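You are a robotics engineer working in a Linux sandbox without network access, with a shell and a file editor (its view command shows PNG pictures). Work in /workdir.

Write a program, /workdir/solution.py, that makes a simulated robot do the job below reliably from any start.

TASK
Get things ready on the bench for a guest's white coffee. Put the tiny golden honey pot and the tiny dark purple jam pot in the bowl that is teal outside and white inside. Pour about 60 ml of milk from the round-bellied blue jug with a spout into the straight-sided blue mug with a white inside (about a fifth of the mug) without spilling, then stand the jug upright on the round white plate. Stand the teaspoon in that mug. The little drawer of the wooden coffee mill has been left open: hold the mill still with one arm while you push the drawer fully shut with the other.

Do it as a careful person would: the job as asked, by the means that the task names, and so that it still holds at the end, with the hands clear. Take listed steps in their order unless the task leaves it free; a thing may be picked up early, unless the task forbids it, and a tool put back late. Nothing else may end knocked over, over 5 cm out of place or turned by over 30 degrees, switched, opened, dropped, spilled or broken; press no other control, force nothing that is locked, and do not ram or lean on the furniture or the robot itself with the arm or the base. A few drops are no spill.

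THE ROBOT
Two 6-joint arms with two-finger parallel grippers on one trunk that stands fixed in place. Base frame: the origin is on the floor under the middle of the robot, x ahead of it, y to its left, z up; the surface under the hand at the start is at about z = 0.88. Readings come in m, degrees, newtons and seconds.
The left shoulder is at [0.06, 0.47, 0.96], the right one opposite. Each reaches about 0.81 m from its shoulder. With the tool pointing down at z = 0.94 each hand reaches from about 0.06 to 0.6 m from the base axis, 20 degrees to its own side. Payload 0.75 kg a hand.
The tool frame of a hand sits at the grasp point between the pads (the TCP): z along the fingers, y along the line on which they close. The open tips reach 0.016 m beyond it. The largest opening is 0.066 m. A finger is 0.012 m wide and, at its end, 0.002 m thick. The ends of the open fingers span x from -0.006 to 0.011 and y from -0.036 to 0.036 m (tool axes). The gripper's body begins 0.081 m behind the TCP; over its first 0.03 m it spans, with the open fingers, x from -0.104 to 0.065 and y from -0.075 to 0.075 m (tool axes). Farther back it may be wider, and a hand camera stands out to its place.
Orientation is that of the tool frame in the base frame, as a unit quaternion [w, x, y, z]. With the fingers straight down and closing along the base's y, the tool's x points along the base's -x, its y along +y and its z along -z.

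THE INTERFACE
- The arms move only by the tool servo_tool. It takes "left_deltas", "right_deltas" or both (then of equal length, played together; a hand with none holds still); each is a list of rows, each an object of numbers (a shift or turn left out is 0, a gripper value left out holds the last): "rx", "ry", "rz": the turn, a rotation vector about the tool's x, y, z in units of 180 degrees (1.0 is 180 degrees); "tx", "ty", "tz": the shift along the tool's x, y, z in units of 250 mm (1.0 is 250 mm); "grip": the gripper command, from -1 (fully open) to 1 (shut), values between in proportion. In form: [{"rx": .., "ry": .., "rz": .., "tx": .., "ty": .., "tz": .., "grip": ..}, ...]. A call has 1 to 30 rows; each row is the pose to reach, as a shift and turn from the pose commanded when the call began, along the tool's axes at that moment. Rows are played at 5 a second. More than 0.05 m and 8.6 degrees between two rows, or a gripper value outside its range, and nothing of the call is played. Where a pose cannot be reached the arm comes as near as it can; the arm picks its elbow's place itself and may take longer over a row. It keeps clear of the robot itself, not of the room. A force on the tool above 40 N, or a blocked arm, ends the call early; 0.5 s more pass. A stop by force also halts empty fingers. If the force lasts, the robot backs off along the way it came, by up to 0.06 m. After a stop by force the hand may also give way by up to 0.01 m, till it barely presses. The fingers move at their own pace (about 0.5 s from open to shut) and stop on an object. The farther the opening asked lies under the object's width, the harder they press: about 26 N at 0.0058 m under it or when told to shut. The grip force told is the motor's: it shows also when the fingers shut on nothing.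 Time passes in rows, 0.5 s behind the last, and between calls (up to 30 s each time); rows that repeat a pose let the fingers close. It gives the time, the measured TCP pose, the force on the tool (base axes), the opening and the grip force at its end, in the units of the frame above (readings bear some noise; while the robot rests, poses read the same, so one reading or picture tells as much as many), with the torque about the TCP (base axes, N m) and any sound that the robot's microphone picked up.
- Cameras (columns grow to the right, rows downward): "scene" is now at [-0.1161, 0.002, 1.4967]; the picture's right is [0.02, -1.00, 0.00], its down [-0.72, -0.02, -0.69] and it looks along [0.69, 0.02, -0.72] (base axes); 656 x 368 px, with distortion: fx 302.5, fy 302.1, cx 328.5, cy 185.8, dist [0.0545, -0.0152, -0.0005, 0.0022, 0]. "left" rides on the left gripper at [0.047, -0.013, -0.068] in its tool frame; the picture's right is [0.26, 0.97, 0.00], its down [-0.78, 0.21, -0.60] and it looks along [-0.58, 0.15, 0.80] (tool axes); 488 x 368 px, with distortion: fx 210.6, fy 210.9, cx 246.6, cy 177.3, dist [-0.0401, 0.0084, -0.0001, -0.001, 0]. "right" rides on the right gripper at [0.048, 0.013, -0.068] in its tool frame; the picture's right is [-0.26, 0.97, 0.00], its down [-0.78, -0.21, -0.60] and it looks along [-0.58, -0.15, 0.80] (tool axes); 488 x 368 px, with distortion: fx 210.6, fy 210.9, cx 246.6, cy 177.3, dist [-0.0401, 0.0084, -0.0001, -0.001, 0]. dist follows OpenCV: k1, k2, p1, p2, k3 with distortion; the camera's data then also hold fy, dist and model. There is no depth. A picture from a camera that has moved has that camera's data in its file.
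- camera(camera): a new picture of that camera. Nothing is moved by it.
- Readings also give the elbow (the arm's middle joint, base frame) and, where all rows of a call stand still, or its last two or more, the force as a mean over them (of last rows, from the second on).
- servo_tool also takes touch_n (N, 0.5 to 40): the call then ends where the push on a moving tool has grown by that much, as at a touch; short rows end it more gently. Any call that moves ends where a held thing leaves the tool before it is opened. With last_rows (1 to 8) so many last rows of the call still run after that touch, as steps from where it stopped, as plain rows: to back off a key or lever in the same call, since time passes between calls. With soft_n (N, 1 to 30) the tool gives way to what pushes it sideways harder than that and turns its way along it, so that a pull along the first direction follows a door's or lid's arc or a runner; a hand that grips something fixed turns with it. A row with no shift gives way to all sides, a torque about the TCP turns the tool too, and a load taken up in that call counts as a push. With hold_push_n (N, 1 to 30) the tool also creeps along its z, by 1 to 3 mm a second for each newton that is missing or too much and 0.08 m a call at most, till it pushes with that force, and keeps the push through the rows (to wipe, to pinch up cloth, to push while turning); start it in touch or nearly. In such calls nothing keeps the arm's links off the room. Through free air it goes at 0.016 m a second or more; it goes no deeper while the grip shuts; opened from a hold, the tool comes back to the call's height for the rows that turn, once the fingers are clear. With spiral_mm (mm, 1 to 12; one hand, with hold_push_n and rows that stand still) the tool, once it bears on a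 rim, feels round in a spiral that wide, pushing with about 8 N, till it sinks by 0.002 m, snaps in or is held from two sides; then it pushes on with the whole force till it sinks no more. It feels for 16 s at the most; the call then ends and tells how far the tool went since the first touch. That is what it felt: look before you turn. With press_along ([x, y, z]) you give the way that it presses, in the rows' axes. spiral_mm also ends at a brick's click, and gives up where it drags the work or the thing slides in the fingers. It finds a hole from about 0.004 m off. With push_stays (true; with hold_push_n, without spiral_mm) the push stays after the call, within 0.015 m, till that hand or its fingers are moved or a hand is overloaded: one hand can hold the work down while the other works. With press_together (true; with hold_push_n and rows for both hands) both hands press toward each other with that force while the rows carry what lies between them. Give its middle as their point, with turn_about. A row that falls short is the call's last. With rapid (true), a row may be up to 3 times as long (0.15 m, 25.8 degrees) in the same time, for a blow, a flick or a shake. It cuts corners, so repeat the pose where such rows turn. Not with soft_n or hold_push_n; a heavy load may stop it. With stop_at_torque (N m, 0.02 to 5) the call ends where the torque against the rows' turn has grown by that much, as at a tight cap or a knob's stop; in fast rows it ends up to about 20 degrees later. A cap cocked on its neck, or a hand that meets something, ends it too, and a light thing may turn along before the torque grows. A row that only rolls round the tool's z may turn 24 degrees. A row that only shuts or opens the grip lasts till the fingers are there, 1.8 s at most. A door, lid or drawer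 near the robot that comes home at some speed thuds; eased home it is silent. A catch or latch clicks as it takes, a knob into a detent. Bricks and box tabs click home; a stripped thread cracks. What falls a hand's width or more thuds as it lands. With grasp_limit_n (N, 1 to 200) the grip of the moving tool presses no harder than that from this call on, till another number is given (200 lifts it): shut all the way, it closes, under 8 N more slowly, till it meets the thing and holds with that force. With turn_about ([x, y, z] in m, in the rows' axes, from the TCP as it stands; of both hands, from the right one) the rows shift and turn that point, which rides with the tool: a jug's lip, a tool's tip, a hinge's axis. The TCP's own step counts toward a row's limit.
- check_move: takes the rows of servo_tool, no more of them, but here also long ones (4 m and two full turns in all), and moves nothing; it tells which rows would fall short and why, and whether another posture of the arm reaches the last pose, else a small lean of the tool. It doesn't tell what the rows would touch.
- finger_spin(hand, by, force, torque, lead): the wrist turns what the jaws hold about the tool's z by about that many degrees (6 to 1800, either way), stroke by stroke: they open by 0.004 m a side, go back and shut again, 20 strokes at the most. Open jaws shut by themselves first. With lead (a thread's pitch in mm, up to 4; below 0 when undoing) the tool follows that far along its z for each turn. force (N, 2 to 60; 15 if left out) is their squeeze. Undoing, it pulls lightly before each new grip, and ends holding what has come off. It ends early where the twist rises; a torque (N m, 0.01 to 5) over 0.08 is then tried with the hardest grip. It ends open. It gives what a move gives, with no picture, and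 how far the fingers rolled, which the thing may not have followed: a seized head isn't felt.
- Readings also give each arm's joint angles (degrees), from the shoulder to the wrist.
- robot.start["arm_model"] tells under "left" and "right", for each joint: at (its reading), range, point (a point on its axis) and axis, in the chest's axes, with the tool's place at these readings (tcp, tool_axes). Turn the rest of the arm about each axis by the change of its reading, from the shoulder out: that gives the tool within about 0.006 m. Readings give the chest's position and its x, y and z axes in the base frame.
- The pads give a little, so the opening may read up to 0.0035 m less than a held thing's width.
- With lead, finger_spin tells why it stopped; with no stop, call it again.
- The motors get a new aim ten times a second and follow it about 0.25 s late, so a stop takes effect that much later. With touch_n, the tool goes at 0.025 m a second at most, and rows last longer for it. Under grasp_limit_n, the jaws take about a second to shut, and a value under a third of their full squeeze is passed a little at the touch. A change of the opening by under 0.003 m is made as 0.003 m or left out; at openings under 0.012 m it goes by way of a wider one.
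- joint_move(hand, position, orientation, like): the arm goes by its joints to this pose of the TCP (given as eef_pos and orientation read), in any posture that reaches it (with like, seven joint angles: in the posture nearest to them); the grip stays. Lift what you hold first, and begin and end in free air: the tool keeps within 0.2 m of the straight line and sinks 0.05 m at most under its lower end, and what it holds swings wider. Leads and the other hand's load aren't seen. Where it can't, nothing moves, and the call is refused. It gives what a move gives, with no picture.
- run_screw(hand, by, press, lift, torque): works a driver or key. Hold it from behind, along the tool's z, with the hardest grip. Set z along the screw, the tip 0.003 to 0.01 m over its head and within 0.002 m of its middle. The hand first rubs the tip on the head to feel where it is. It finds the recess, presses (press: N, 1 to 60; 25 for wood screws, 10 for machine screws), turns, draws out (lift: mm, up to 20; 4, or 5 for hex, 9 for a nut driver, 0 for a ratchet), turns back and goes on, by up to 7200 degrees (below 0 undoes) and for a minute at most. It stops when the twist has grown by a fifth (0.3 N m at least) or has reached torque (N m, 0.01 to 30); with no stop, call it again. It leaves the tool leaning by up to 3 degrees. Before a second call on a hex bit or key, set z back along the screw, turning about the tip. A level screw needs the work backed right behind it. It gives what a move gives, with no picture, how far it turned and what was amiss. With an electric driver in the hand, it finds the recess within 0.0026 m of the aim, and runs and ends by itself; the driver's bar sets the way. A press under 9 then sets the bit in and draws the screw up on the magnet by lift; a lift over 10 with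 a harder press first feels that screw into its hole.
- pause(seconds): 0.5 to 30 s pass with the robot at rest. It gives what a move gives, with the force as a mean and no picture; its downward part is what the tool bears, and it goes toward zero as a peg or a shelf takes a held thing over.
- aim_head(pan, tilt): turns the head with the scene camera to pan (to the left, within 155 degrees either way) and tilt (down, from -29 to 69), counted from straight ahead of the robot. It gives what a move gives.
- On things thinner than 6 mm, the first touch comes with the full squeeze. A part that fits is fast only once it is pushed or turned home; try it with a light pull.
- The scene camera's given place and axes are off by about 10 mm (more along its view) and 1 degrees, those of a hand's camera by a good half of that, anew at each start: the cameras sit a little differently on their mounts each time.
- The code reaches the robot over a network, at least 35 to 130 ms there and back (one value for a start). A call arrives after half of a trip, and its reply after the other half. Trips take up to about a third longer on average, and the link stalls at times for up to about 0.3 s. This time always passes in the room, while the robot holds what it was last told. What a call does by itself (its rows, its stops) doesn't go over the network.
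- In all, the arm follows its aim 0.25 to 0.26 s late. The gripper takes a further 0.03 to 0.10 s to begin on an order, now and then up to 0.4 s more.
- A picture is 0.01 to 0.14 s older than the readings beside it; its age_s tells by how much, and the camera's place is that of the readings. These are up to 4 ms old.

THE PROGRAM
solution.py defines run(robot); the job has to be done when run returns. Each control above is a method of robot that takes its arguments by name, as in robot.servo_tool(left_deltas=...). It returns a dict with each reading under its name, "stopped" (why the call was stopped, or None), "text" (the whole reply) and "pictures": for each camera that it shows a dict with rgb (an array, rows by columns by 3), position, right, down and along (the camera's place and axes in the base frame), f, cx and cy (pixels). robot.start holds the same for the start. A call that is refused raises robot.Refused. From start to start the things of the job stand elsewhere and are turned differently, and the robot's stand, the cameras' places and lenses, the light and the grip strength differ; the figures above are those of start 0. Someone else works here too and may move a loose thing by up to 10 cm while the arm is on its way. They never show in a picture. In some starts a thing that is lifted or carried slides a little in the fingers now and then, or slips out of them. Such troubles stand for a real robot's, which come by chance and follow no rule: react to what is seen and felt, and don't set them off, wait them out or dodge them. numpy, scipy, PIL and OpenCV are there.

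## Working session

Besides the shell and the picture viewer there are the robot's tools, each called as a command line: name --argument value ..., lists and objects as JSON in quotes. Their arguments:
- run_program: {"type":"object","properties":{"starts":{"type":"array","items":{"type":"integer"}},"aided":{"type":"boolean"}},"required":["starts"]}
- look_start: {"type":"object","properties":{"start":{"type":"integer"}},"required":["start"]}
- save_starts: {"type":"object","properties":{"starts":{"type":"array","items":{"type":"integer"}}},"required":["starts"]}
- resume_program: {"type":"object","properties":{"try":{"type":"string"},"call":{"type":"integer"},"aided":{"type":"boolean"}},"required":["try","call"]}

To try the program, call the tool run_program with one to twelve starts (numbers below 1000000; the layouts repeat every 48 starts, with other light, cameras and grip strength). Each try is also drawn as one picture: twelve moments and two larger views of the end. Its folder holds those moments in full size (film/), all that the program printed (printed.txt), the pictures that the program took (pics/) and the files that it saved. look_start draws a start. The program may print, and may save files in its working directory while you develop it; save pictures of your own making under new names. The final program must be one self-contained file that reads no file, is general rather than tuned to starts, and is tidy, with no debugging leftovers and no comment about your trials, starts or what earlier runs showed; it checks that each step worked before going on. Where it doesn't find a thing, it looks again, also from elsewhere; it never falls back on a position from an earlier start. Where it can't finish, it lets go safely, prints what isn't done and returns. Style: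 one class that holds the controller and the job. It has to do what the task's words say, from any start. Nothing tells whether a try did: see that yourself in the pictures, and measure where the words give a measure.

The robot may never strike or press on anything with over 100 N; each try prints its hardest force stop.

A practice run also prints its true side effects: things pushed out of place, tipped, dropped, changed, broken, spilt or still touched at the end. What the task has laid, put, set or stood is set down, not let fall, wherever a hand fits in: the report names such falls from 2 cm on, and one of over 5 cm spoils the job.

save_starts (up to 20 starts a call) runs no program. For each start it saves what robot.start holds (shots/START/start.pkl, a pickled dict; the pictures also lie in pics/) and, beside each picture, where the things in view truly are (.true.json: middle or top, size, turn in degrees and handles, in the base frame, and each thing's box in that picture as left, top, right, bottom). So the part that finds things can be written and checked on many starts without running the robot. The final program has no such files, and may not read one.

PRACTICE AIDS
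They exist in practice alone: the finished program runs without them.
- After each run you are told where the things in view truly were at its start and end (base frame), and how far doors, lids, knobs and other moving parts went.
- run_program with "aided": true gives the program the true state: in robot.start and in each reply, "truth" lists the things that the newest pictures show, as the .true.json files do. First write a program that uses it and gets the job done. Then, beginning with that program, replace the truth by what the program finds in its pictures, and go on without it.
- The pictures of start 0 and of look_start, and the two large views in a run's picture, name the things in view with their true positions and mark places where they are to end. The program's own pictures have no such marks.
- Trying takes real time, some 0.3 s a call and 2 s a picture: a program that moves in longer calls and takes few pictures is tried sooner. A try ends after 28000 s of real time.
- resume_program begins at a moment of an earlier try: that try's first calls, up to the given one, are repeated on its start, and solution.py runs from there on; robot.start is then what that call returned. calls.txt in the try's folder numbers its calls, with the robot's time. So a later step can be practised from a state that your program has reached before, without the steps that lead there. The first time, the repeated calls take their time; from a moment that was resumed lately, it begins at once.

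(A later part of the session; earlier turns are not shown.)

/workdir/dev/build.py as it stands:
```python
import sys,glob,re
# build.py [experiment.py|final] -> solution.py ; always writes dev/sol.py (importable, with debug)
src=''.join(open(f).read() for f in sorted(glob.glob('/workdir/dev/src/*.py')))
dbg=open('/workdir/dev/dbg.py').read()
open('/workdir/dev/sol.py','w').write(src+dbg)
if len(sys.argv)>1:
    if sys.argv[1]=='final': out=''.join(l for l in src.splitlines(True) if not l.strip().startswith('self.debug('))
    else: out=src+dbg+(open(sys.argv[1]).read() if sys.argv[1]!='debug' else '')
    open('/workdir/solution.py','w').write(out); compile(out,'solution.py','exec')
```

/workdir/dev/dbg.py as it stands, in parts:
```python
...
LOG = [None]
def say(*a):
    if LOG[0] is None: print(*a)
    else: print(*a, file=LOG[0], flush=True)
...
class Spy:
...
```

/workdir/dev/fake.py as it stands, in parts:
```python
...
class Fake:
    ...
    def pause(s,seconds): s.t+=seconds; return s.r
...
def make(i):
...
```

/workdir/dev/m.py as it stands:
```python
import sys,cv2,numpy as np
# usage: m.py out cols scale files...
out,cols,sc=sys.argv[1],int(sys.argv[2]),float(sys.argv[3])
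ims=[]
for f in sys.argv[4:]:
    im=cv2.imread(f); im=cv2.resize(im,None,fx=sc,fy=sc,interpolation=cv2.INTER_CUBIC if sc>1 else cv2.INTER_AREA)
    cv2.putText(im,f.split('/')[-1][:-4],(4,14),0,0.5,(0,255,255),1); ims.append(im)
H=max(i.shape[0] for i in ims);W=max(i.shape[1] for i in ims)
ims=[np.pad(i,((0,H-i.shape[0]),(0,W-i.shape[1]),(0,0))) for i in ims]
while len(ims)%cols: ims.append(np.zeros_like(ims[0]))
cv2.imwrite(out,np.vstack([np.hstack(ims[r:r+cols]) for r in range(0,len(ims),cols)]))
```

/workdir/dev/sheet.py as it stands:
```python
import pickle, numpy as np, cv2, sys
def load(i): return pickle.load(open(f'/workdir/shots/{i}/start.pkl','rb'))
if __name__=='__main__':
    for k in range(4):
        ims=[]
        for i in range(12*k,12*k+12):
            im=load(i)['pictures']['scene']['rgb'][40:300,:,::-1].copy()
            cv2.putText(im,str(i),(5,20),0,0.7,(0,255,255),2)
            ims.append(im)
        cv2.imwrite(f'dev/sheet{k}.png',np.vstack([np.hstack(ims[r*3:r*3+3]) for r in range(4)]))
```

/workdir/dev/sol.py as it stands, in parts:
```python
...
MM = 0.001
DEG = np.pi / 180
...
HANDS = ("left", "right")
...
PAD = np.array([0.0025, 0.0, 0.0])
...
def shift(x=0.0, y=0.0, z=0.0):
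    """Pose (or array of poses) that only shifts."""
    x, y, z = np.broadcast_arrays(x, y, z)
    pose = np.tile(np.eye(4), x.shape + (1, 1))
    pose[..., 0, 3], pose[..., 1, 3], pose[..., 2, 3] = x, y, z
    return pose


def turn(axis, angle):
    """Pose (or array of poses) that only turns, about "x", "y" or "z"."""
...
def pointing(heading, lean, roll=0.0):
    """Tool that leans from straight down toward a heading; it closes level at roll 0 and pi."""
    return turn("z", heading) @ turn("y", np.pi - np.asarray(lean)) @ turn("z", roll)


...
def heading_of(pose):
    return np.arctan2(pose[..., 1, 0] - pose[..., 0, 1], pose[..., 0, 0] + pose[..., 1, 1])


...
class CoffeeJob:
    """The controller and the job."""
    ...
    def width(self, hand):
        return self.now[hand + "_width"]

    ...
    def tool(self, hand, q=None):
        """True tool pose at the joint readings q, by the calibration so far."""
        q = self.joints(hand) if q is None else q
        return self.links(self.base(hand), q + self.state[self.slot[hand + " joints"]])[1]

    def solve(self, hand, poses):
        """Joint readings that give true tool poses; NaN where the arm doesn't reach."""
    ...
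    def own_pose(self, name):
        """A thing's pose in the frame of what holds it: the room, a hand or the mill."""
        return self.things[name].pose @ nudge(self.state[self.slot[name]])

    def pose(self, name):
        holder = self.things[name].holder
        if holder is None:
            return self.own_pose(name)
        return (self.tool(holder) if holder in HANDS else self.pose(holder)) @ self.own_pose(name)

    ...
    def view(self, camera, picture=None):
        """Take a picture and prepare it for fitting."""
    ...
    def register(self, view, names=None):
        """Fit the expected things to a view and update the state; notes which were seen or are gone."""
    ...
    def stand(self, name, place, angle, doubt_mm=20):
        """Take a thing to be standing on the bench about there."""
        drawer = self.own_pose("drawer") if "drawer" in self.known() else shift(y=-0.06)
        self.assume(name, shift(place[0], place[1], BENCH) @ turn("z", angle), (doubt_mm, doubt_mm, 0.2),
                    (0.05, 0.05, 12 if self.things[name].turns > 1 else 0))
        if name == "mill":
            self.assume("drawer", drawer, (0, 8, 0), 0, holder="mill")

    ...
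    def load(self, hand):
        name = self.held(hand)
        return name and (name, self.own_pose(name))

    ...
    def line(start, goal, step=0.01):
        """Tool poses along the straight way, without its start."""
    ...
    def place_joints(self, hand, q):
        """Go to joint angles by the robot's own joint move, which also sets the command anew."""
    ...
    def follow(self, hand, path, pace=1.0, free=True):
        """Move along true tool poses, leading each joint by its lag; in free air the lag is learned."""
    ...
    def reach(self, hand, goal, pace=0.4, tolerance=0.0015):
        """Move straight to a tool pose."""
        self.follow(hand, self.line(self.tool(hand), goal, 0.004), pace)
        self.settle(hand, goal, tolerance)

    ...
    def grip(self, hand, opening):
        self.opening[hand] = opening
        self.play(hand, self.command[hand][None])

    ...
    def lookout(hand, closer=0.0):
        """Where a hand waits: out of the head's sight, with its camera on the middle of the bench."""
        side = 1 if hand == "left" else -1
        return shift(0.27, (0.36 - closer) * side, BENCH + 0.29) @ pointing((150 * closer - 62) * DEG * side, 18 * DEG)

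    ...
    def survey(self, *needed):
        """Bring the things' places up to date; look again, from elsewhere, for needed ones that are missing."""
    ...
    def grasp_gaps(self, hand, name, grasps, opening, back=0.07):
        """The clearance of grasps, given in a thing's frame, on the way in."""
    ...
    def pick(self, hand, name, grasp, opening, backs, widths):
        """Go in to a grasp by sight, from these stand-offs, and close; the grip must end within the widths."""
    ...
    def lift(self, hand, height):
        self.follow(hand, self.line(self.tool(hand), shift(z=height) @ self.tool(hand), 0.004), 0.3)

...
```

```bash
cd /workdir; ls runs runs/009_start13 runs/009_start13/film; cat runs/009_start13/log.txt | cut -c1-220 | head -120
```

```text
runs:
004_start0
005_start0
006_start13
006_start37
007_start18
007_start2
007_start26
007_start30
007_start37
007_start38
007_start42
007_start47
007_start54
007_start55
007_start58
007_start7
008_start13
008_start17
009_start13
009_start17
009_start19
009_start32

runs/009_start13:
calls.txt
clutter.png
film
film.png
log.txt
ov_001_left.jpg
ov_002_right.jpg
ov_003_scene.jpg
ov_004_left.jpg
ov_005_right.jpg
ov_006_scene.jpg
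ov_007_left.jpg
ov_008_right.jpg
ov_009_right.jpg
ov_010_right.jpg
ov_011_right.jpg
ov_012_right.jpg
ov_013_left.jpg
ov_014_left.jpg
ov_015_right.jpg
ov_016_left.jpg
ov_017_right.jpg
ov_018_left.jpg
ov_019_right.jpg
ov_020_left.jpg
ov_021_right.jpg
ov_022_left.jpg
ov_023_right.jpg
ov_024_left.jpg
ov_025_right.jpg
ov_026_left.jpg
ov_027_right.jpg
ov_028_left.jpg
ov_029_right.jpg
ov_030_left.jpg
ov_031_right.jpg
ov_032_left.jpg
ov_033_right.jpg
pics
printed.txt
rec.pkl
solution.py

runs/009_start13/film:
00_0s.png
01_5s.png
02_15s.png
03_28s.png
04_36s.png
05_42s.png
06_49s.png
07_55s.png
08_61s.png
09_74s.png
10_81s.png
11_85s.png
  [1] t=0.0 cpu=1 left fingers:1.00 
  [2] t=0.0 cpu=1 right fingers:1.00 
      #1 joint l n=0 t=1.4 p=[0.2744, 0.361, 1.1655] w=0.066 g=0.2 F=[10.9, -1.3, 11.1] 
      #2 joint r n=0 t=3.4 p=[0.2727, -0.3597, 1.1664] w=0.066 g=0.0 F=[6.7, 3.3, 10.1] 
      #3 aim_h r n=0 t=4.5 p=[0.2726, -0.3599, 1.166] w=0.066 g=0.0 F=[7.5, 3.3, 8.0] 
  [3] t=4.5 cpu=2 scene bowl:0.66 drawer:0.66 jug:0.92 mill:0.72 mug:0.86 plate:0.89 
  [4] t=4.5 cpu=2 left bowl:0.81 drawer:0.29 mill:0.86 mug:0.84 
  [5] t=4.5 cpu=2 right drawer:0.43 mill:0.88 mug:0.85 plate:0.89 
  [6] t=4.5 cpu=5 scene honey:1.00 jam:1.00 spoon:0.73 
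  [7] t=4.5 cpu=5 left honey:1.00 jam:1.00 
  [8] t=4.5 cpu=5 right jam:1.00 spoon:0.91 
  places plate=[ 364. -412.]/0 bowl=[330. 336.]/0 mug=[ 406. -239.]/-179 jug=[263. -32.]/-94 mill=[518. -28.]/-158 drawer=[495.  28.]/-158 honey=[295. 120.]/-0 jam=[397. 126.]/0 spoon=[ 272. -299.]/-89
grasp 74 0.005377877980470659 [[-1.    0.    0.    0.  ]
 [ 0.    1.    0.    0.  ]
 [-0.    0.   -1.    0.08]
 [ 0.    0.    0.    1.  ]]
      #7 servo r n=23 t=14.8 p=[0.2573, -0.0346, 1.0291] w=0.066 g=0.0 F=[-7.3, -16.7, -6.5]  right joints allow a turn about the tool's z of: [10.0, -330.0]
    settle right [-1.1  0.7 -1.3] [[0.2, 0.2, 0.0, -0.1, 0.2, -0.1], [0.0, 0.0, -0.1, 0.0, 0.0, 0.0]]
  [9] t=14.8 cpu=6 right jug:0.92 plate:0.76 spoon:0.67 
      #9 servo r n=1 t=15.7 p=[0.265, -0.0396, 1.0294] w=0.066 g=0.0 F=[9.4, 20.9, 5.8]  right joints allow a turn about the tool's z of: [10.0, -330.0]
    settle right [0.3 0.1 0.5] [[0.2, 0.2, -0.2, -0.1, 0.2, -0.1], [0.0, 0.0, -0.1, -0.2, 0.1, -0.0]]
      #10 servo r n=2 t=16.7 p=[0.2657, -0.0403, 1.0073] w=0.066 g=0.0 F=[8.1, 19.3, 4.8]  right joints allow a turn about the tool's z of: [10.0, -330.0]
      #11 servo r n=1 t=17.5 p=[0.2661, -0.0411, 1.0037] w=0.066 g=0.2 F=[1.1, 2.5, 5.6]  right joints allow a turn about the tool's z of: [10.0, -330.0]
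    settle right [ 0.7 -1.2 -0.3] [[0.0, 0.0, 0.0, 0.3, 0.2, 0.1], [-0.2, -0.3, -0.1, -0.1, -0.0, -0.3]]
  [10] t=17.5 cpu=6 right jug:0.96 plate:0.74 spoon:0.67 
      #13 servo r n=3 t=18.8 p=[0.2635, -0.0406, 0.9641] w=0.066 g=0.0 F=[2.4, 2.5, 5.9]  right joints allow a turn about the tool's z of: [10.0, -330.0]
    settle right [-0.9 -0.9  0.1] [[0.1, -0.2, 0.4, 0.3, 0.2, 0.1], [-0.2, -0.3, -0.1, -0.1, -0.1, -0.3]]
  [11] t=18.8 cpu=6 right jug:0.91 plate:0.68 GONE spoon
    settle right [-1.  -0.7 -0.2] [[0.1, -0.2, 0.4, 0.3, 0.2, 0.1], [-0.2, -0.3, -0.1, -0.1, -0.1, -0.3]]
      #15 servo r n=1 t=20.5 p=[0.2639, -0.0406, 0.9632] w=0.063 g=23.0 F=[1.5, 0.8, 6.8]  right joints allow a turn about the tool's z of: [10.0, -330.0]
 t=20.5 gripped jug 0.063 23.0
      #16 servo r n=6 t=22.2 p=[0.2642, -0.0407, 0.995] w=0.063 g=23.1 F=[1.2, 0.5, -11.5]  right joints allow a turn about the tool's z of: [10.0, -330.0]
  [12] t=22.2 cpu=6 right jug:0.90 
[[-1.     0.007  0.002  0.003]
 [ 0.007  1.    -0.002  0.   ]
 [-0.002 -0.002 -1.     0.083]
 [ 0.     0.     0.     1.   ]]
azimuth 280.0 [[-0.012 -0.023 -0.024 -0.024 -0.023 -0.015 -0.017 -0.012 -0.039 -0.011  0.005  0.005  0.005  0.005  0.005  0.002 -1.    -1.    -1.    -1.    -1.    -1.    -1.    -1.    -1.    -1.    -1.    -1.
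   0.005  0.001 -0.012 -0.016 -0.005  0.005  0.001 -0.004]]
      #18 servo r n=24 t=27.9 p=[0.4228, -0.3406, 1.0038] w=0.063 g=22.6 F=[2.1, 0.7, 2.9]  right joints allow a turn about the tool's z of: [70.0, -270.0]
    settle right [ 0.7  1.2 -2.5] [[0.2, 0.3, 0.3, 0.2, -0.2, 0.1], [-0.0, 0.4, 0.4, -0.3, -0.2, -0.1]]
      #19 servo l n=19 t=32.3 p=[0.3581, -0.1631, 1.0175] w=0.066 g=0.1 F=[-13.0, 27.0, -5.2]  left joints allow a turn about the tool's z of: [290.0, -60.0]
    settle left [-1.1  0.5 -4.9] [[0.0, -0.1, 0.0, -0.1, 0.0, 0.0], [-0.1, 0.0, 0.9, 0.0, -0.4, 0.5]]
  [13] t=32.3 cpu=6 left jug:0.64 mug:0.73 spoon:0.76 
      #21 servo r n=13 t=35.6 p=[0.4155, -0.2998, 1.0165] w=0.0627 g=23.0 F=[-12.2, -12.1, -7.7]  right joints allow a turn about the tool's z of: [50.0, -290.0]
    settle right [1.4 0.5 0.2] [[-0.2, 0.5, 0.3, 0.2, -0.1, -0.1], [-0.0, 0.4, -0.1, 0.3, -0.2, -0.1]]
      #22 pause r n=0 t=37.7 p=[0.4154, -0.2993, 1.0167] w=0.0627 g=23.0 F=[-9.8, -10.3, -8.2] 
  [14] t=37.7 cpu=7 left jug:0.57 mug:0.24 spoon:0.75 
  [15] t=37.7 cpu=7 right jug:0.19 spoon:0.55 
TILT 28 27.714921126934843 0.0627 [[-1.0, 0.01, 0.01, 0.005], [0.01, 1.0, 0.005, -0.002], [-0.01, 0.005, -1.0, 0.085]]
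      #25 servo r n=7 t=40.0 p=[0.4163, -0.2996, 1.0166] w=0.0627 g=22.8 F=[-10.6, -11.4, -7.3]  right joints allow a turn about the tool's z of: [50.0, -290.0]
    settle right [-1.6  1.1 -0.3] [[0.0, 0.1, 0.3, 0.2, -0.4, -0.1], [-0.0, 0.4, 0.3, 0.5, -0.2, -0.1]]
      #26 pause r n=0 t=42.0 p=[0.4163, -0.2994, 1.0167] w=0.0627 g=22.6 F=[-7.6, -8.3, -5.1] 
  [16] t=42.0 cpu=7 left mug:0.09 spoon:0.78 
  [17] t=42.0 cpu=7 right jug:0.11 plate:0.85 
TILT 40 40.780539990033056 0.0627 [[-0.999, 0.013, 0.031, 0.006], [0.013, 1.0, 0.005, -0.002], [-0.031, 0.005, -1.0, 0.086]]
      #29 servo r n=2 t=43.4 p=[0.4169, -0.3004, 1.021] w=0.0624 g=21.6 F=[-12.6, -13.3, -7.5]  right joints allow a turn about the tool's z of: [50.0, -290.0]
    settle right [-0.3  0.4 -0.8] [[-0.0, 0.5, 0.3, 0.2, -0.0, -0.1], [-0.0, 0.4, -0.1, 0.7, -0.2, -0.1]]
      #30 pause r n=0 t=45.4 p=[0.4176, -0.2998, 1.0216] w=0.0624 g=21.4 F=[-8.2, -8.4, -5.2] 
  [18] t=45.4 cpu=7 left mug:0.07 spoon:0.76 
  [19] t=45.4 cpu=7 right jug:0.18 plate:0.73 
TILT 44 45.38679669994881 0.0624 [[-0.999, 0.016, 0.052, 0.007], [0.016, 1.0, 0.003, -0.001], [-0.052, 0.004, -0.999, 0.085]]
      #33 servo r n=2 t=46.7 p=[0.4163, -0.3004, 1.0259] w=0.062 g=21.5 F=[-9.8, -10.2, -7.4]  right joints allow a turn about the tool's z of: [50.0, -290.0]
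    settle right [0.6 0.5 1.3] [[0.0, 0.3, 0.3, 0.2, -0.2, 0.0], [-0.0, 0.4, -0.1, 0.6, -0.2, -0.1]]
      #34 pause r n=0 t=48.8 p=[0.4165, -0.3004, 1.0261] w=0.062 g=20.9 F=[-10.2, -9.7, -6.1] 
  [20] t=48.8 cpu=7 left mug:0.09 spoon:0.77 
  [21] t=48.8 cpu=7 right jug:0.17 plate:0.80 
TILT 48 48.92771862339015 0.062 [[-0.998, 0.021, 0.066, 0.008], [0.022, 1.0, 0.005, 0.0], [-0.066, 0.006, -0.998, 0.085]]
      #37 servo r n=2 t=50.1 p=[0.4152, -0.3021, 1.0274] w=0.0614 g=19.9 F=[-8.1, -9.6, -6.0]  right joints allow a turn about the tool's z of: [50.0, -290.0]
    settle right [ 0.5 -0.1 -0.2] [[-0.1, 0.2, 0.3, 0.2, -0.4, 0.0], [-0.0, 0.4, -0.2, 0.8, -0.2, -0.1]]
      #38 pause r n=0 t=52.1 p=[0.4153, -0.302, 1.0275] w=0.0614 g=19.4 F=[-7.9, -8.9, -5.1] 
  [22] t=52.1 cpu=7 left mug:0.12 spoon:0.78 
  [23] t=52.1 cpu=8 right jug:0.23 
TILT 52 52.111875725732105 0.0614 [[-0.997, 0.019, 0.071, 0.008], [0.019, 1.0, 0.002, -0.0], [-0.07, 0.003, -0.998, 0.082]]
      #41 servo r n=2 t=53.4 p=[0.4154, -0.3026, 1.027] w=0.0611 g=18.6 F=[-10.2, -11.5, -6.2]  right joints allow a turn about the tool's z of: [50.0, -290.0]
    settle right [ 0.2 -0.9 -0.9] [[-0.5, -0.4, 0.3, 0.2, -1.4, 0.1], [-0.0, 0.4, 0.3, 1.8, -0.2, -0.1]]
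      #42 pause r n=0 t=55.5 p=[0.4154, -0.3025, 1.0271] w=0.0607 g=22.9 F=[-9.5, -9.4, -6.1] 
  [24] t=55.5 cpu=8 left mug:0.10 spoon:0.77 
  [25] t=55.5 cpu=8 right jug:0.21 
TILT 56 55.212260446091015 0.0607 [[-0.997, 0.025, 0.079, 0.008], [0.026, 1.0, 0.006, -0.0], [-0.079, 0.008, -0.997, 0.081]]
      #45 servo r n=2 t=56.8 p=[0.4154, -0.3024, 1.0271] w=0.0607 g=23.0 F=[-8.4, -8.9, -4.5]  right hand out of reach, approached as far as the arm can: row 2 (row 2: the arm would meet the other arm; short by 0.004 m a
      #46 servo r n=1 t=57.6 p=[0.4155, -0.3024, 1.0272] w=0.0607 g=22.4 F=[-7.7, -8.9, -5.0]  right hand out of reach, approached as far as the arm can: row 1 (row 1: the arm would meet the other arm; short by 0.008 m a
      #47 servo r n=1 t=58.3 p=[0.4155, -0.3024, 1.0272] w=0.0607 g=22.9 F=[-7.0, -8.1, -4.3]  right hand out of reach, approached as far as the arm can: row 1 (row 1: the arm would meet the other arm; short by 0.012 m a
      #48 servo r n=1 t=59.1 p=[0.4155, -0.3023, 1.0271] w=0.0607 g=22.8 F=[-10.6, -11.7, -5.7]  right joints allow a turn about the tool's z of: [40.0, 0.0]
    settle right [ 0.7 -2.  -3.6] [[-3.5, -3.5, 0.3, 0.2, -3.5, -1.7], [-0.0, 0.4, 2.5, 3.5, -0.2, -0.1]]
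      #49 pause r n=0 t=61.1 p=[0.4155, -0.302, 1.0272] w=0.0607 g=23.0 F=[-10.2, -11.9, -6.7] 
  [26] t=61.1 cpu=8 left spoon:0.74 
  [27] t=61.1 cpu=8 right jug:0.22 
TILT 60 55.750302811529764 0.0607 [[-0.996, 0.021, 0.089, 0.008], [0.022, 1.0, 0.01, -0.0], [-0.088, 0.012, -0.996, 0.081]]
      #52 servo r n=6 t=63.0 p=[0.4164, -0.3003, 1.0292] w=0.0607 g=22.4 F=[-10.3, -11.3, -6.4]  right hand out of reach, approached as far as the arm can: row 5 (row 5: the arm would meet the other arm; short by 0.003 m
      #53 servo r n=2 t=64.0 p=[0.417, -0.2997, 1.0304] w=0.0607 g=22.7 F=[-7.2, -9.4, -5.3]  right joints allow a turn about the tool's z of: [50.0, -290.0]
      #54 servo r n=2 t=65.0 p=[0.4171, -0.2995, 1.0305] w=0.0607 g=22.7 F=[-10.8, -12.7, -7.6]  right joints allow a turn about the tool's z of: [50.0, -290.0]
      #55 servo r n=2 t=65.9 p=[0.4176, -0.2989, 1.0311] w=0.0607 g=22.1 F=[-10.8, -11.3, -8.2]  right joints allow a turn about the tool's z of: [50.0, -290.0]
    settle right [ 3.4  0.3 -1.8] [[-3.5, -3.5, 0.3, 0.2, -3.5, -1.5], [-0.0, 0.4, 3.2, 3.5, -0.2, -1.4]]
      #56 pause r n=0 t=68.0 p=[0.4177, -0.2987, 1.0313] w=0.0607 g=22.1 F=[-9.7, -10.4, -7.1] 
  [28] t=68.0 cpu=8 left mug:0.08 spoon:0.74 
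  [29] t=68.0 cpu=8 right jug:0.21 
TILT 64 56.17733215666736 0.0607 [[-0.995, 0.015, 0.096, 0.008], [0.017, 1.0, 0.017, -0.0], [-0.096, 0.019, -0.995, 0.082]]
      #59 servo r n=7 t=69.5 p=[0.4177, -0.2987, 1.0313] w=0.0607 g=22.4 F=[1.8, -1.2, -0.6]  right hand out of reach, approached as far as the arm can: row 3 (row 3: the arm would meet the other arm; short by 0.006 m an
      #60 servo r n=2 t=70.5 p=[0.4177, -0.2986, 1.0312] w=0.0607 g=22.7 F=[1.1, 0.1, -0.6]  right joints allow a turn about the tool's z of: [50.0, -290.0]
      #61 servo r n=2 t=71.5 p=[0.4176, -0.2987, 1.0311] w=0.0607 g=22.5 F=[0.5, -1.5, -1.7]  right joints allow a turn about the tool's z of: [50.0, -290.0]
      #62 servo r n=2 t=72.4 p=[0.4176, -0.2986, 1.0311] w=0.0607 g=22.3 F=[-3.0, -4.4, -3.2]  right joints allow a turn about the tool's z of: [50.0, -290.0]
    settle right [ 4.7 -3.1 -5.4] [[-3.5, -3.5, 0.3, 0.2, -3.5, -1.5], [-0.0, 0.4, 3.5, 3.5, -0.2, -0.4]]
      #63 pause r n=0 t=74.5 p=[0.4175, -0.2986, 1.031] w=0.0607 g=22.2 F=[-2.5, -5.2, -3.7] 
  [30] t=74.5 cpu=8 left spoon:0.71 
  [31] t=74.5 cpu=9 right jug:0.24 
TILT 68 56.69196942019481 0.0607 [[-0.995, 0.012, 0.101, 0.007], [0.014, 1.0, 0.019, -0.0], [-0.1, 0.02, -0.995, 0.082]]
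      #66 servo r n=20 t=79.4 p=[0.4236, -0.3409, 1.0059] w=0.0564 g=21.8 F=[15.8, 8.3, -0.3]  right joints allow a turn about the tool's z of: [60.0, -280.0]
      #67 servo r n=3 t=80.6 p=[0.4233, -0.3201, 1.0074] w=0.0564 g=21.5 F=[-13.6, -7.8, -9.1]  right joints allow a turn about the tool's z of: [60.0, -280.0]
      #68 servo r n=2 t=81.6 p=[0.4235, -0.3196, 1.0077] w=0.0564 g=21.7 F=[-12.2, -6.6, -7.0]  right joints allow a turn about the tool's z of: [60.0, -280.0]
      #69 servo r n=2 t=82.6 p=[0.4236, -0.3191, 1.0079] w=0.0564 g=21.8 F=[-11.2, -5.4, -7.8]  right joints allow a turn about the tool's z of: [60.0, -280.0]
    settle right [  7.8  -6.4 -13.5] [[-3.5, -3.5, 1.8, 1.7, -3.5, -3.5], [-1.5, -1.1, 3.5, 3.5, -1.7, -1.9]]
      #70 pause r n=0 t=84.7 p=[0.4238, -0.319, 1.008] w=0.0564 g=22.2 F=[-10.3, -5.2, -6.3] 
  [32] t=84.7 cpu=9 left jug:0.35 mug:0.13 spoon:0.74 
  [33] t=84.7 cpu=9 right spoon:0.55 
TILT 30 17.83214235885701 0.0564 [[-0.997, 0.013, 0.079, 0.01], [0.016, 0.999, 0.041, -0.002], [-0.078, 0.042, -0.996, 0.082]]
```

View /workdir/start0/pics/000_scene.png

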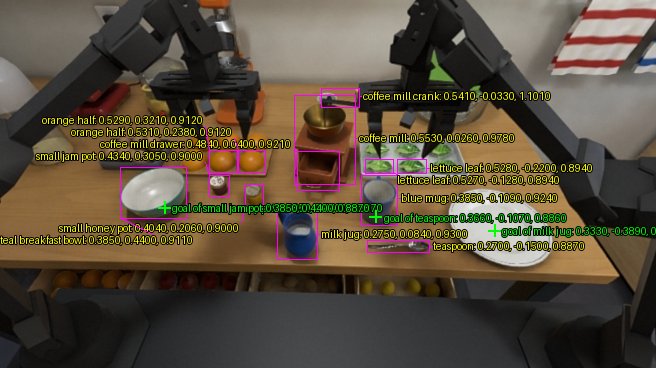

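```bash
cd /workdir; ls shots/13/pics; python3 -c "
import json
T=json.load(open('shots/13/pics/000_scene.true.json'))
for t in (T if isinstance(T,list) else T.get('things',T)):
    print(t)
" | cut -c1-400; grep -n "gripped\|TROUBLE\|servo r" runs/009_start32/log.txt | cut -c1-150 | head -40; cat dev/t_find.py | head -30
```

```text
000_left.json
000_left.png
000_left.true.json
000_right.json
000_right.png
000_right.true.json
000_scene.json
000_scene.png
000_scene.true.json
{'name': 'small honey pot', 'centre': [0.295, 0.121, 0.9], 'size': [0.041, 0.041, 0.041], 'yaw': 99.0, 'tilt': 0, 'foot_top_z': [0.88, 0.921], 'box': [247, 232, 267, 255]}
{'name': 'bowl', 'top': [0.332, 0.336, 0.887], 'size': [0.061, 0.061], 'yaw': 47.0}
{'name': 'small jam pot', 'centre': [0.397, 0.126, 0.9], 'size': [0.041, 0.041, 0.041], 'yaw': -152.0, 'tilt': 0, 'foot_top_z': [0.88, 0.921], 'box': [249, 200, 267, 221]}
{'name': 'milk jug', 'centre': [0.261, -0.048, 0.93], 'size': [0.115, 0.075, 0.1], 'yaw': -94.0, 'tilt': 0, 'foot_top_z': [0.88, 0.98], 'handles': [[0.257, -0.101, 0.944]], 'box': [302, 220, 355, 266]}
{'name': 'blue mug', 'centre': [0.385, -0.238, 0.924], 'size': [0.115, 0.076, 0.088], 'yaw': -178.0, 'tilt': 0, 'foot_top_z': [0.88, 0.968], 'handles': [[0.335, -0.239, 0.93]], 'box': [378, 174, 413, 221]}
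{'name': 'plate', 'top': [0.36, -0.41, 0.885], 'size': [0.106, 0.106], 'yaw': 0.0}
{'name': 'coffee mill', 'centre': [0.516, -0.028, 0.978], 'size': [0.15, 0.15, 0.196], 'yaw': -159.0, 'tilt': 0, 'foot_top_z': [0.88, 1.076], 'box': [283, 123, 348, 206]}
{'name': 'coffee mill drawer', 'centre': [0.491, 0.038, 0.921], 'handles': [[0.463, 0.11, 0.93]], 'moves': 'slides', 'axis': [-0.36, 0.93, 0.0], 'now': 0.06, 'shut_open': [0.0, 0.075], 'box': [262, 161, 302, 198]}
{'name': 'teaspoon', 'centre': [0.27, -0.25, 0.887], 'size': [0.14, 0.029, 0.014], 'yaw': -90.0, 'tilt': 0, 'foot_top_z': [0.88, 0.894], 'handles': [[0.27, -0.231, 0.887]], 'box': [382, 239, 440, 250]}
{'name': 'coffee mill crank', 'centre': [0.46, -0.05, 1.101], 'handles': [[0.437, -0.058, 1.116]], 'moves': 'turns', 'axis': [0.0, 0.0, -1.0], 'pivot': [0.516, -0.028, 1.076], 'now': 0.0, 'shut_open': [0.0, 360.0], 'box': [310, 120, 333, 145]}
{'name': 'teal breakfast bowl', 'centre': [0.332, 0.336, 0.911], 'size': [0.144, 0.14, 0.063], 'yaw': 47.0, 'tilt': 0, 'foot_top_z': [0.88, 0.943], 'box': [125, 203, 195, 259]}
{'name': 'egg', 'centre': [0.529, 0.452, 0.91], 'size': [0.043, 0.043, 0.056], 'yaw': 161.0, 'tilt': 48, 'foot_top_z': [0.868, 0.951], 'box': [133, 173, 157, 186]}
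{'name': 'egg', 'centre': [0.544, 0.494, 0.91], 'size': [0.043, 0.043, 0.056], 'yaw': 95.0, 'tilt': 33, 'foot_top_z': [0.872, 0.949], 'box': [120, 169, 138, 186]}
{'name': 'egg', 'centre': [0.545, 0.535, 0.91], 'size': [0.043, 0.043, 0.056], 'yaw': 57.0, 'tilt': 25, 'foot_top_z': [0.873, 0.948], 'box': [105, 168, 124, 187]}
{'name': 'lettuce leaf', 'centre': [0.527, -0.228, 0.894], 'size': [0.08, 0.056, 0.019], 'yaw': -92.0, 'tilt': 0, 'foot_top_z': [0.884, 0.903], 'box': [366, 166, 392, 179]}
{'name': 'plate', 'centre': [0.36, -0.41, 0.891], 'size': [0.22, 0.22, 0.022], 'yaw': 0.0, 'tilt': 0, 'foot_top_z': [0.88, 0.902], 'box': [418, 183, 507, 247]}
17:      #7 servo r n=13 t=13.4 p=[0.3027, 0.0627, 1.0263] w=0.066 g=0.1 F=[-8.9, -16.4, -5.2]  right joints allow a turn about the tool's z of: [190.
20:      #9 servo r n=1 t=14.4 p=[0.31, 0.0683, 1.0304] w=0.066 g=0.1 F=[-11.5, -19.5, -6.1]  right joints allow a turn about the tool's z of: [190.0,
21:      #10 servo r n=1 t=15.3 p=[0.3082, 0.066, 1.0289] w=0.066 g=0.1 F=[11.6, 22.5, 3.4]  right joints allow a turn about the tool's z of: [190.0, 
22:      #11 servo r n=1 t=16.1 p=[0.3097, 0.0652, 1.0313] w=0.066 g=0.1 F=[12.8, 21.3, 5.2]  right joints allow a turn about the tool's z of: [190.0,
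23:      #12 servo r n=1 t=16.9 p=[0.3101, 0.0665, 1.0305] w=0.066 g=0.0 F=[-8.2, -14.7, -2.2]  right joints allow a turn about the tool's z of: [190.
25:      #13 servo r n=2 t=17.9 p=[0.3116, 0.0784, 1.0073] w=0.066 g=0.1 F=[-10.0, -17.6, -4.3]  right joints allow a turn about the tool's z of: [190
26:      #14 servo r n=1 t=18.7 p=[0.3123, 0.0809, 1.0105] w=0.066 g=0.0 F=[-10.0, -20.0, -6.7]  right joints allow a turn about the tool's z of: [190
27:      #15 servo r n=1 t=19.6 p=[0.3103, 0.08, 1.0093] w=0.066 g=0.0 F=[12.2, 21.0, 4.0]  right joints allow a turn about the tool's z of: [190.0, -
30:      #17 servo r n=3 t=21.1 p=[0.3136, 0.0974, 0.9715] w=0.066 g=0.0 F=[-9.4, -19.3, -2.8]  right joints allow a turn about the tool's z of: [190.
31:      #18 servo r n=1 t=21.9 p=[0.3153, 0.0994, 0.9731] w=0.066 g=0.2 F=[-10.6, -20.1, -3.2]  right joints allow a turn about the tool's z of: [190
35:      #20 servo r n=1 t=23.6 p=[0.3152, 0.1003, 0.9733] w=0.0616 g=23.7 F=[-10.5, -19.5, 0.1]  right joints allow a turn about the tool's z of: [19
36: t=23.6 gripped jug 0.0616 23.7
37:      #21 servo r n=6 t=25.4 p=[0.3141, 0.1012, 1.0094] w=0.0568 g=23.7 F=[0.4, -1.4, -11.2]  right joints allow a turn about the tool's z of: [190
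39:TROUBLE the jug is not where it was
40:      #23 servo r n=1 t=26.6 p=[0.3142, 0.1014, 1.0188] w=0.066 g=0.1 F=[7.7, 15.5, 0.7]  right joints allow a turn about the tool's z of: [190.0, 
41:      #24 servo r n=2 t=27.7 p=[0.3073, 0.064, 1.035] w=0.066 g=0.2 F=[11.1, 20.7, 5.3]  right joints allow a turn about the tool's z of: [190.0, -
44:      #26 servo r n=2 t=28.9 p=[0.3125, 0.0838, 1.0489] w=0.066 g=0.0 F=[-10.6, -19.3, -8.4]  right joints allow a turn about the tool's z of: [190
45:      #27 servo r n=1 t=29.7 p=[0.3117, 0.0828, 1.045] w=0.066 g=0.0 F=[14.4, 23.2, 5.8]  right joints allow a turn about the tool's z of: [190.0, 
47:      #28 servo r n=3 t=30.9 p=[0.3142, 0.1046, 1.0098] w=0.066 g=0.1 F=[-10.5, -21.1, -4.9]  right joints allow a turn about the tool's z of: [190
50:      #30 servo r n=3 t=32.3 p=[0.3175, 0.1256, 0.9734] w=0.066 g=0.1 F=[-11.6, -23.3, -3.2]  right joints allow a turn about the tool's z of: [190
51:      #31 servo r n=1 t=33.1 p=[0.3186, 0.1257, 0.9735] w=0.066 g=0.0 F=[-12.5, -22.1, -5.6]  right joints allow a turn about the tool's z of: [190
55:      #33 servo r n=1 t=34.9 p=[0.3187, 0.1259, 0.974] w=0.0616 g=24.5 F=[-8.0, -12.9, 0.4]  right joints allow a turn about the tool's z of: [190.
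56: t=34.9 gripped jug 0.0616 24.5
57:      #34 servo r n=3 t=36.7 p=[0.3198, 0.1248, 1.0074] w=0.0568 g=23.4 F=[-16.1, -29.5, -11.7]  right joints allow a turn about the tool's z of: [
59:TROUBLE the jug is not where it was
60:      #36 servo r n=1 t=37.9 p=[0.3203, 0.1256, 1.0079] w=0.066 g=0.1 F=[-5.2, -9.5, -2.4]  right joints allow a turn about the tool's z of: [190.0
61:      #37 servo r n=2 t=38.9 p=[0.3113, 0.0904, 1.0367] w=0.066 g=0.1 F=[12.1, 23.5, 6.3]  right joints allow a turn about the tool's z of: [190.0,
64:      #39 servo r n=2 t=40.1 p=[0.3152, 0.1078, 1.0554] w=0.066 g=0.0 F=[-11.8, -23.8, -10.2]  right joints allow a turn about the tool's z of: [19
65:      #40 servo r n=1 t=41.0 p=[0.3154, 0.1089, 1.047] w=0.066 g=0.1 F=[-12.9, -26.0, -10.8]  right joints allow a turn about the tool's z of: [190
66:      #41 servo r n=1 t=41.8 p=[0.3177, 0.1075, 1.0465] w=0.066 g=0.0 F=[16.7, 30.3, 9.0]  right joints allow a turn about the tool's z of: [190.0,
67:      #42 servo r n=1 t=42.6 p=[0.3201, 0.11, 1.0489] w=0.066 g=0.0 F=[-11.7, -24.9, -8.0]  right joints allow a turn about the tool's z of: [190.0
69:      #43 servo r n=3 t=44.1 p=[0.3236, 0.1317, 1.0084] w=0.066 g=0.0 F=[-10.3, -21.1, -4.6]  right joints allow a turn about the tool's z of: [190
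70:      #44 servo r n=1 t=44.9 p=[0.3205, 0.133, 1.0089] w=0.066 g=0.1 F=[12.4, 25.2, 4.1]  right joints allow a turn about the tool's z of: [190.0, 
71:      #45 servo r n=1 t=45.8 p=[0.3221, 0.1325, 1.0092] w=0.066 g=0.1 F=[16.6, 33.3, 7.8]  right joints allow a turn about the tool's z of: [190.0,
74:      #47 servo r n=3 t=47.5 p=[0.3249, 0.1535, 0.9686] w=0.066 g=0.3 F=[4.2, 4.3, 8.4]  right joints allow a turn about the tool's z of: [190.0, -
75:      #48 servo r n=1 t=48.5 p=[0.3254, 0.152, 0.9761] w=0.066 g=0.0 F=[6.1, 14.1, -1.9]  right joints allow a turn about the tool's z of: [190.0, 
import sol,sys,json,time
from sol import *
from sheet import load
from shapes0 import NAMES
sol.SAVE[0]=False; sol.VERBOSE.clear()
def truth(i):
    T={}
    for c in['scene','left','right']:
        for t in json.load(open(f'/workdir/shots/{i}/pics/000_{c}.true.json'))['things']:
            if 'centre' in t: T[t['name']]=t
            elif t['name']=='bowl': T.setdefault('teal breakfast bowl',dict(centre=t['top'],yaw=0))
            elif t['name']=='plate': T.setdefault('plate',dict(centre=t['top'],yaw=0))
    return T
def truepose(n,T):
    t=T[NAMES[n]]; a=t['yaw']*DEG; off={'jug':-.0184,'mug':-.019,'spoon':.0465}.get(n,0)
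    return shift(t['centre'][0]+off*np.cos(a),t['centre'][1]+off*np.sin(a),.88)@turn('z',a)
def err(J,n,T):
    if J.things[n].pose is None: return None
    a,b=J.pose(n),truepose(n,T); return np.r_[(a-b)[:2,3]*1e3,((heading_of(a)-heading_of(b))/DEG+180)%360-180 if J.things[n].turns>1 else 0]
if __name__=='__main__':
  if len(sys.argv)>1: sol.VERBOSE.update(['spot','candidate','orient','register']); sol.SAVE[0]=True
  E=[];t0=time.time()
  for i in [int(a) for a in sys.argv[1:]] or range(60):
    s=load(i); J=CoffeeJob(Record(start=s)); T=truth(i)
    J.locate([J.view(c,s['pictures'][c]) for c in ('scene',)+HANDS]); out=' '.join(J.uncalibrated)
    for n in NAMES:
        e=err(J,n,T)
        if e is None: out+=f' {n} MISSING'
        elif np.abs(e[:2]).max()>35 or abs(e[2])>10: out+=f' {n} {e.round()}'
    e=np.array([err(J,n,T) if J.things[n].pose is not None else [np.nan]*3 for n in NAMES]); E.append(e)
```

```bash
cd /workdir; ls runs/009_start32 runs/009_start32/pics; python3 dev/m.py dev/v.png 3 1.0 $(ls runs/009_start32/pics/*right.png | sed -n 2,7p)
```

```text
runs/009_start32:
calls.txt
clutter.png
film
film.png
log.txt
ov_001_left.jpg
ov_002_right.jpg
ov_003_scene.jpg
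ov_004_left.jpg
ov_005_right.jpg
ov_006_scene.jpg
ov_007_left.jpg
ov_008_right.jpg
ov_009_right.jpg
ov_010_right.jpg
ov_011_right.jpg
ov_012_right.jpg
ov_013_right.jpg
ov_014_right.jpg
ov_015_right.jpg
ov_016_right.jpg
ov_017_right.jpg
ov_018_right.jpg
ov_019_right.jpg
pics
printed.txt
solution.py

runs/009_start32/pics:
000_left.json
000_left.png
000_right.json
000_right.png
000_scene.json
000_scene.png
005_scene.json
005_scene.png
006_left.json
006_left.png
007_right.json
007_right.png
010_right.json
010_right.png
019_right.json
019_right.png
022_right.json
022_right.png
026_right.json
026_right.png
029_right.json
029_right.png
034_right.json
034_right.png
037_right.json
037_right.png
041_right.json
041_right.png
044_right.json
044_right.png
053_right.json
053_right.png
057_right.json
057_right.png
```

View /workdir/dev/v.png

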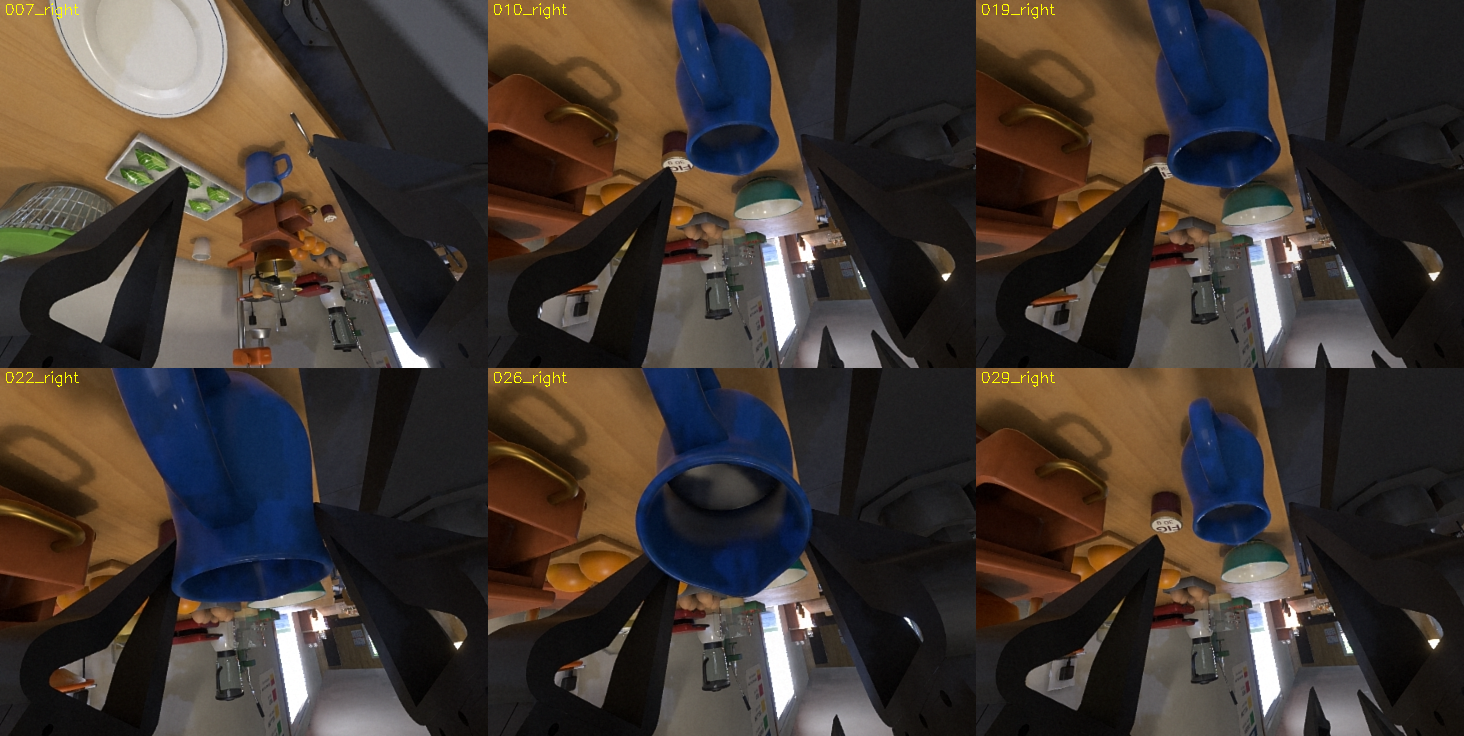

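```bash
cd /workdir/dev
cat > x_handle.py <<'E'

def hgrasp(lean, x, z, roll): return shift(x * MM, 0, z * MM) @ pointing(np.pi, lean * DEG, roll) @ shift(*-PAD)
def jt(robot, self):
    r = robot.camera(camera="right"); v = self.view("right", r["pictures"]["right"])
    T = r.get("truth"); T = T.get("things", T) if isinstance(T, dict) else T
    t = [t for t in T if t["name"] == "milk jug"]
    return v, (t[0]["centre"], t[0]["yaw"], t[0]["tilt"]) if t else None
def run(robot):
    LOG[0] = open("log.txt", "w")
    robot = Spy(robot); self = CoffeeJob(robot)
    for h in HANDS: self.view(h, robot.start["pictures"][h])
    for h in HANDS: self.place_joints(h, self.solve(h, self.lookout(h)))
    self.survey("jug", "mug", "plate")
    tests = [(35, 60, 43), (0, 58, 48), (15, 66, 58), (50, 52, 37)]
    k = int(abs(robot.start["left_eef_pos"][0]) * 1e4) % 4
    for spec in tests[k:] + tests[:k]:
        gs = np.array([hgrasp(*spec, r) for r in (0, np.pi)])
        gaps = self.grasp_gaps("right", "jug", gs, 0.036, 0.05)
        say("TEST", spec, gaps)
        if gaps.max() < 0.001: continue
        g = gs[gaps.argmax()]
        try:
            self.pick("right", "jug", g, 0.036, (0.05, 0.025, 0.0), (0.003, 0.02))
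        except Trouble as t:
            say("TROUBLE", t); self.doubted.clear(); continue
        was = self.pose("jug"); tool = self.tool("right")
        say("RES gripped", spec, self.width("right"), self.now["right_gripper_force"], jt(robot, self)[1])
        try:
            self.lift("right", 0.035); say("RES lifted", self.width("right"), jt(robot, self)[1])
            self.now = robot.pause(seconds=4); v, t = jt(robot, self); say("RES waited", self.width("right"), t)
            self.register(v)
            if t and t[2] < 12:
                up = self.tool("right"); p = self.pose("jug")
                goal = shift(z=0.015) @ p @ shift(z=0.05) @ turn("y", -25 * DEG) @ shift(z=-0.05) @ np.linalg.inv(self.own_pose("jug"))
                self.reach("right", goal, 0.4, 0.005); self.now = robot.pause(seconds=2)
                say("RES tilted", np.arccos(self.pose("jug")[2, 2]) / DEG, self.width("right"), jt(robot, self)[1])
                self.reach("right", up, 0.4, 0.005); say("RES back", np.arccos(self.pose("jug")[2, 2]) / DEG, self.width("right"), jt(robot, self)[1])
        except Trouble as t: say("TROUBLE", t)
        self.follow("right", self.line(self.tool("right"), tool, 0.004), 0.25, False)
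        self.grip("right", 0.036); self.stand("jug", was[:2, 3], heading_of(was), 8)
        self.follow("right", self.line(self.tool("right"), self.tool("right") @ shift(z=-0.05), 0.004), 0.4)
        v, t = jt(robot, self); self.register(v); say("RES released", t)
E
python3 build.py x_handle.py
cat > t_h.py <<'E'
from fake import *
exec(open('x_handle.py').read().split('def jt')[0])
for i in range(48):
    J,R=make(i); out=f"{i} jug {J.pose('jug')[:2,3].round(2)} {heading_of(J.pose('jug'))/DEG:.0f}"
    for spec in [(35, 60, 43), (0, 58, 48), (15, 66, 58), (50, 52, 37)]:
        gs = np.array([hgrasp(*spec, r) for r in (0, np.pi)])
        out+=f" {(np.maximum(J.grasp_gaps('right','jug',gs,.036,.05),-.099)*1e3).round()}"
    print(out, int(abs(R.start["left_eef_pos"][0]) * 1e4) % 4)
E
python3 t_h.py
```

```text
0 jug [0.26 0.07] 44 [-99. -99.] [-99. -99.] [-99. -99.] [-99. -99.] 0
1 jug [0.34 0.03] -170 [27. 11.] [14. -2.] [33. 18.] [26.  1.] 1
2 jug [0.38 0.02] -76 [-17.  -1.] [14. -2.] [21. 18.] [-30. -17.] 0
3 jug [ 0.31 -0.02] 0 [-99. -99.] [14. -2.] [-99. -99.] [-99. -99.] 3
4 jug [0.38 0.01] -144 [27. 11.] [14. -2.] [33. 18.] [26.  1.] 3
5 jug [ 0.41 -0.02] 0 [-99. -99.] [-99. -99.] [-99. -99.] [-99. -99.] 1
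6 jug [ 0.39 -0.  ] 131 [-99. -99.] [-99. -99.] [-99. -99.] [-99. -99.] 2
7 jug [0.41 0.03] 23 [-99. -99.] [-99. -99.] [-99. -99.] [-99. -99.] 2
8 jug [ 0.33 -0.01] 133 [-99. -99.] [14. -2.] [-99. -99.] [-99. -99.] 2
9 jug [ 0.31 -0.07] 9 [-99. -99.] [-2. -8.] [-15. -27.] [-99. -99.] 0
10 jug [0.37 0.07] -65 [-10. -27.] [-99. -99.] [-99.   3.] [-20. -27.] 0
11 jug [0.29 0.06] 90 [-99. -99.] [-99. -99.] [-99. -99.] [-99. -99.] 2
12 jug [0.41 0.03] 0 [-99. -99.] [-99. -99.] [-99. -99.] [-99. -99.] 1
13 jug [ 0.26 -0.03] -94 [27. 11.] [14. -2.] [33. 18.] [15. -1.] 0
14 jug [ 0.34 -0.08] 30 [-99. -99.] [14. -2.] [-99. -99.] [-99. -99.] 0
15 jug [ 0.33 -0.07] 3 [-99. -99.] [ -3. -15.] [-15. -39.] [-99. -99.] 2
16 jug [0.31 0.02] 166 [27. 11.] [14. -2.] [26. 18.] [26.  1.] 1
17 jug [0.37 0.08] -147 [27. 11.] [-99.  -2.] [33. 18.] [26.  1.] 3
18 jug [0.47 0.03] 178 [27. 11.] [-99. -99.] [-99. -99.] [26.  1.] 0
19 jug [ 0.35 -0.  ] -175 [27. 11.] [14. -2.] [33. 18.] [26.  1.] 3
20 jug [0.36 0.03] 0 [-99. -99.] [-99. -99.] [-99. -99.] [-99. -99.] 2
21 jug [ 0.35 -0.01] 99 [-99. -99.] [-99. -99.] [-99. -99.] [-99. -99.] 1
22 jug [0.3  0.08] -20 [-99. -99.] [-99. -99.] [-99. -99.] [-99. -99.] 3
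23 jug [0.37 0.11] 7 [-99. -99.] [-99. -99.] [-99. -99.] [-99. -99.] 0
24 jug [ 0.31 -0.02] 0 [-99. -99.] [-6. -9.] [-30. -99.] [-99. -99.] 2
25 jug [0.28 0.04] 99 [-99. -99.] [-99. -99.] [-99. -99.] [-99. -99.] 0
26 jug [ 0.31 -0.02] 8 [-99. -99.] [14. -2.] [-99. -99.] [-99. -99.] 3
27 jug [0.41 0.03] 0 [-99. -99.] [-99. -99.] [-99. -99.] [-99. -99.] 0
28 jug [ 0.28 -0.01] 102 [-99. -99.] [14. -2.] [-99. -99.] [-99. -99.] 1
29 jug [0.46 0.03] 0 [-99. -99.] [-99. -99.] [-99. -99.] [-99. -99.] 3
30 jug [0.37 0.03] -47 [-4. -4.] [-99.  -2.] [-99.   0.] [-10. -14.] 1
31 jug [0.27 0.02] 80 [-99. -99.] [-99. -99.] [-99. -99.] [-99. -99.] 0
32 jug [0.31 0.1 ] -99 [27. 11.] [-99.  -2.] [33. 18.] [18.  1.] 2
33 jug [ 0.33 -0.05] -167 [27. 11.] [14. -2.] [33. 18.] [26.  1.] 0
34 jug [0.3  0.04] -148 [27. 11.] [14. -2.] [33. 18.] [26.  1.] 1
35 jug [0.32 0.08] -96 [27. 11.] [14. -2.] [33. 18.] [12. -1.] 2
36 jug [ 0.41 -0.02] 0 [-99. -99.] [-99. -99.] [-99. -99.] [-99. -99.] 2
37 jug [0.33 0.05] 137 [-99. -99.] [-99. -99.] [-99. -99.] [-99. -99.] 0
38 jug [0.35 0.07] -18 [-99. -99.] [-99. -99.] [-99. -99.] [-99. -99.] 0
39 jug [ 0.31 -0.02] 0 [-99. -99.] [-6. -9.] [-30. -99.] [-99. -99.] 2
40 jug [ 0.31 -0.02] 0 [-99. -99.] [-6. -9.] [-30. -99.] [-99. -99.] 0
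41 jug [0.35 0.03] 98 [-99. -99.] [-99. -99.] [-99. -99.] [-99. -99.] 1
42 jug [0.36 0.03] -106 [27. 11.] [14. -2.] [33. 18.] [15.  1.] 3
43 jug [0.36 0.03] 0 [-99. -99.] [-99. -99.] [-99. -99.] [-99. -99.] 3
44 jug [0.37 0.1 ] -96 [27. 11.] [-99. -99.] [31. 18.] [5. 1.] 1
45 jug [ 0.29 -0.11] 135 [27. 11.] [14. -2.] [33. 18.] [25.  1.] 1
46 jug [ 0.41 -0.02] 0 [-99. -99.] [-99. -99.] [-99. -99.] [-99. -99.] 3
47 jug [0.41 0.03] 0 [-99. -99.] [-99. -99.] [-99. -99.] [-99. -99.] 0
```

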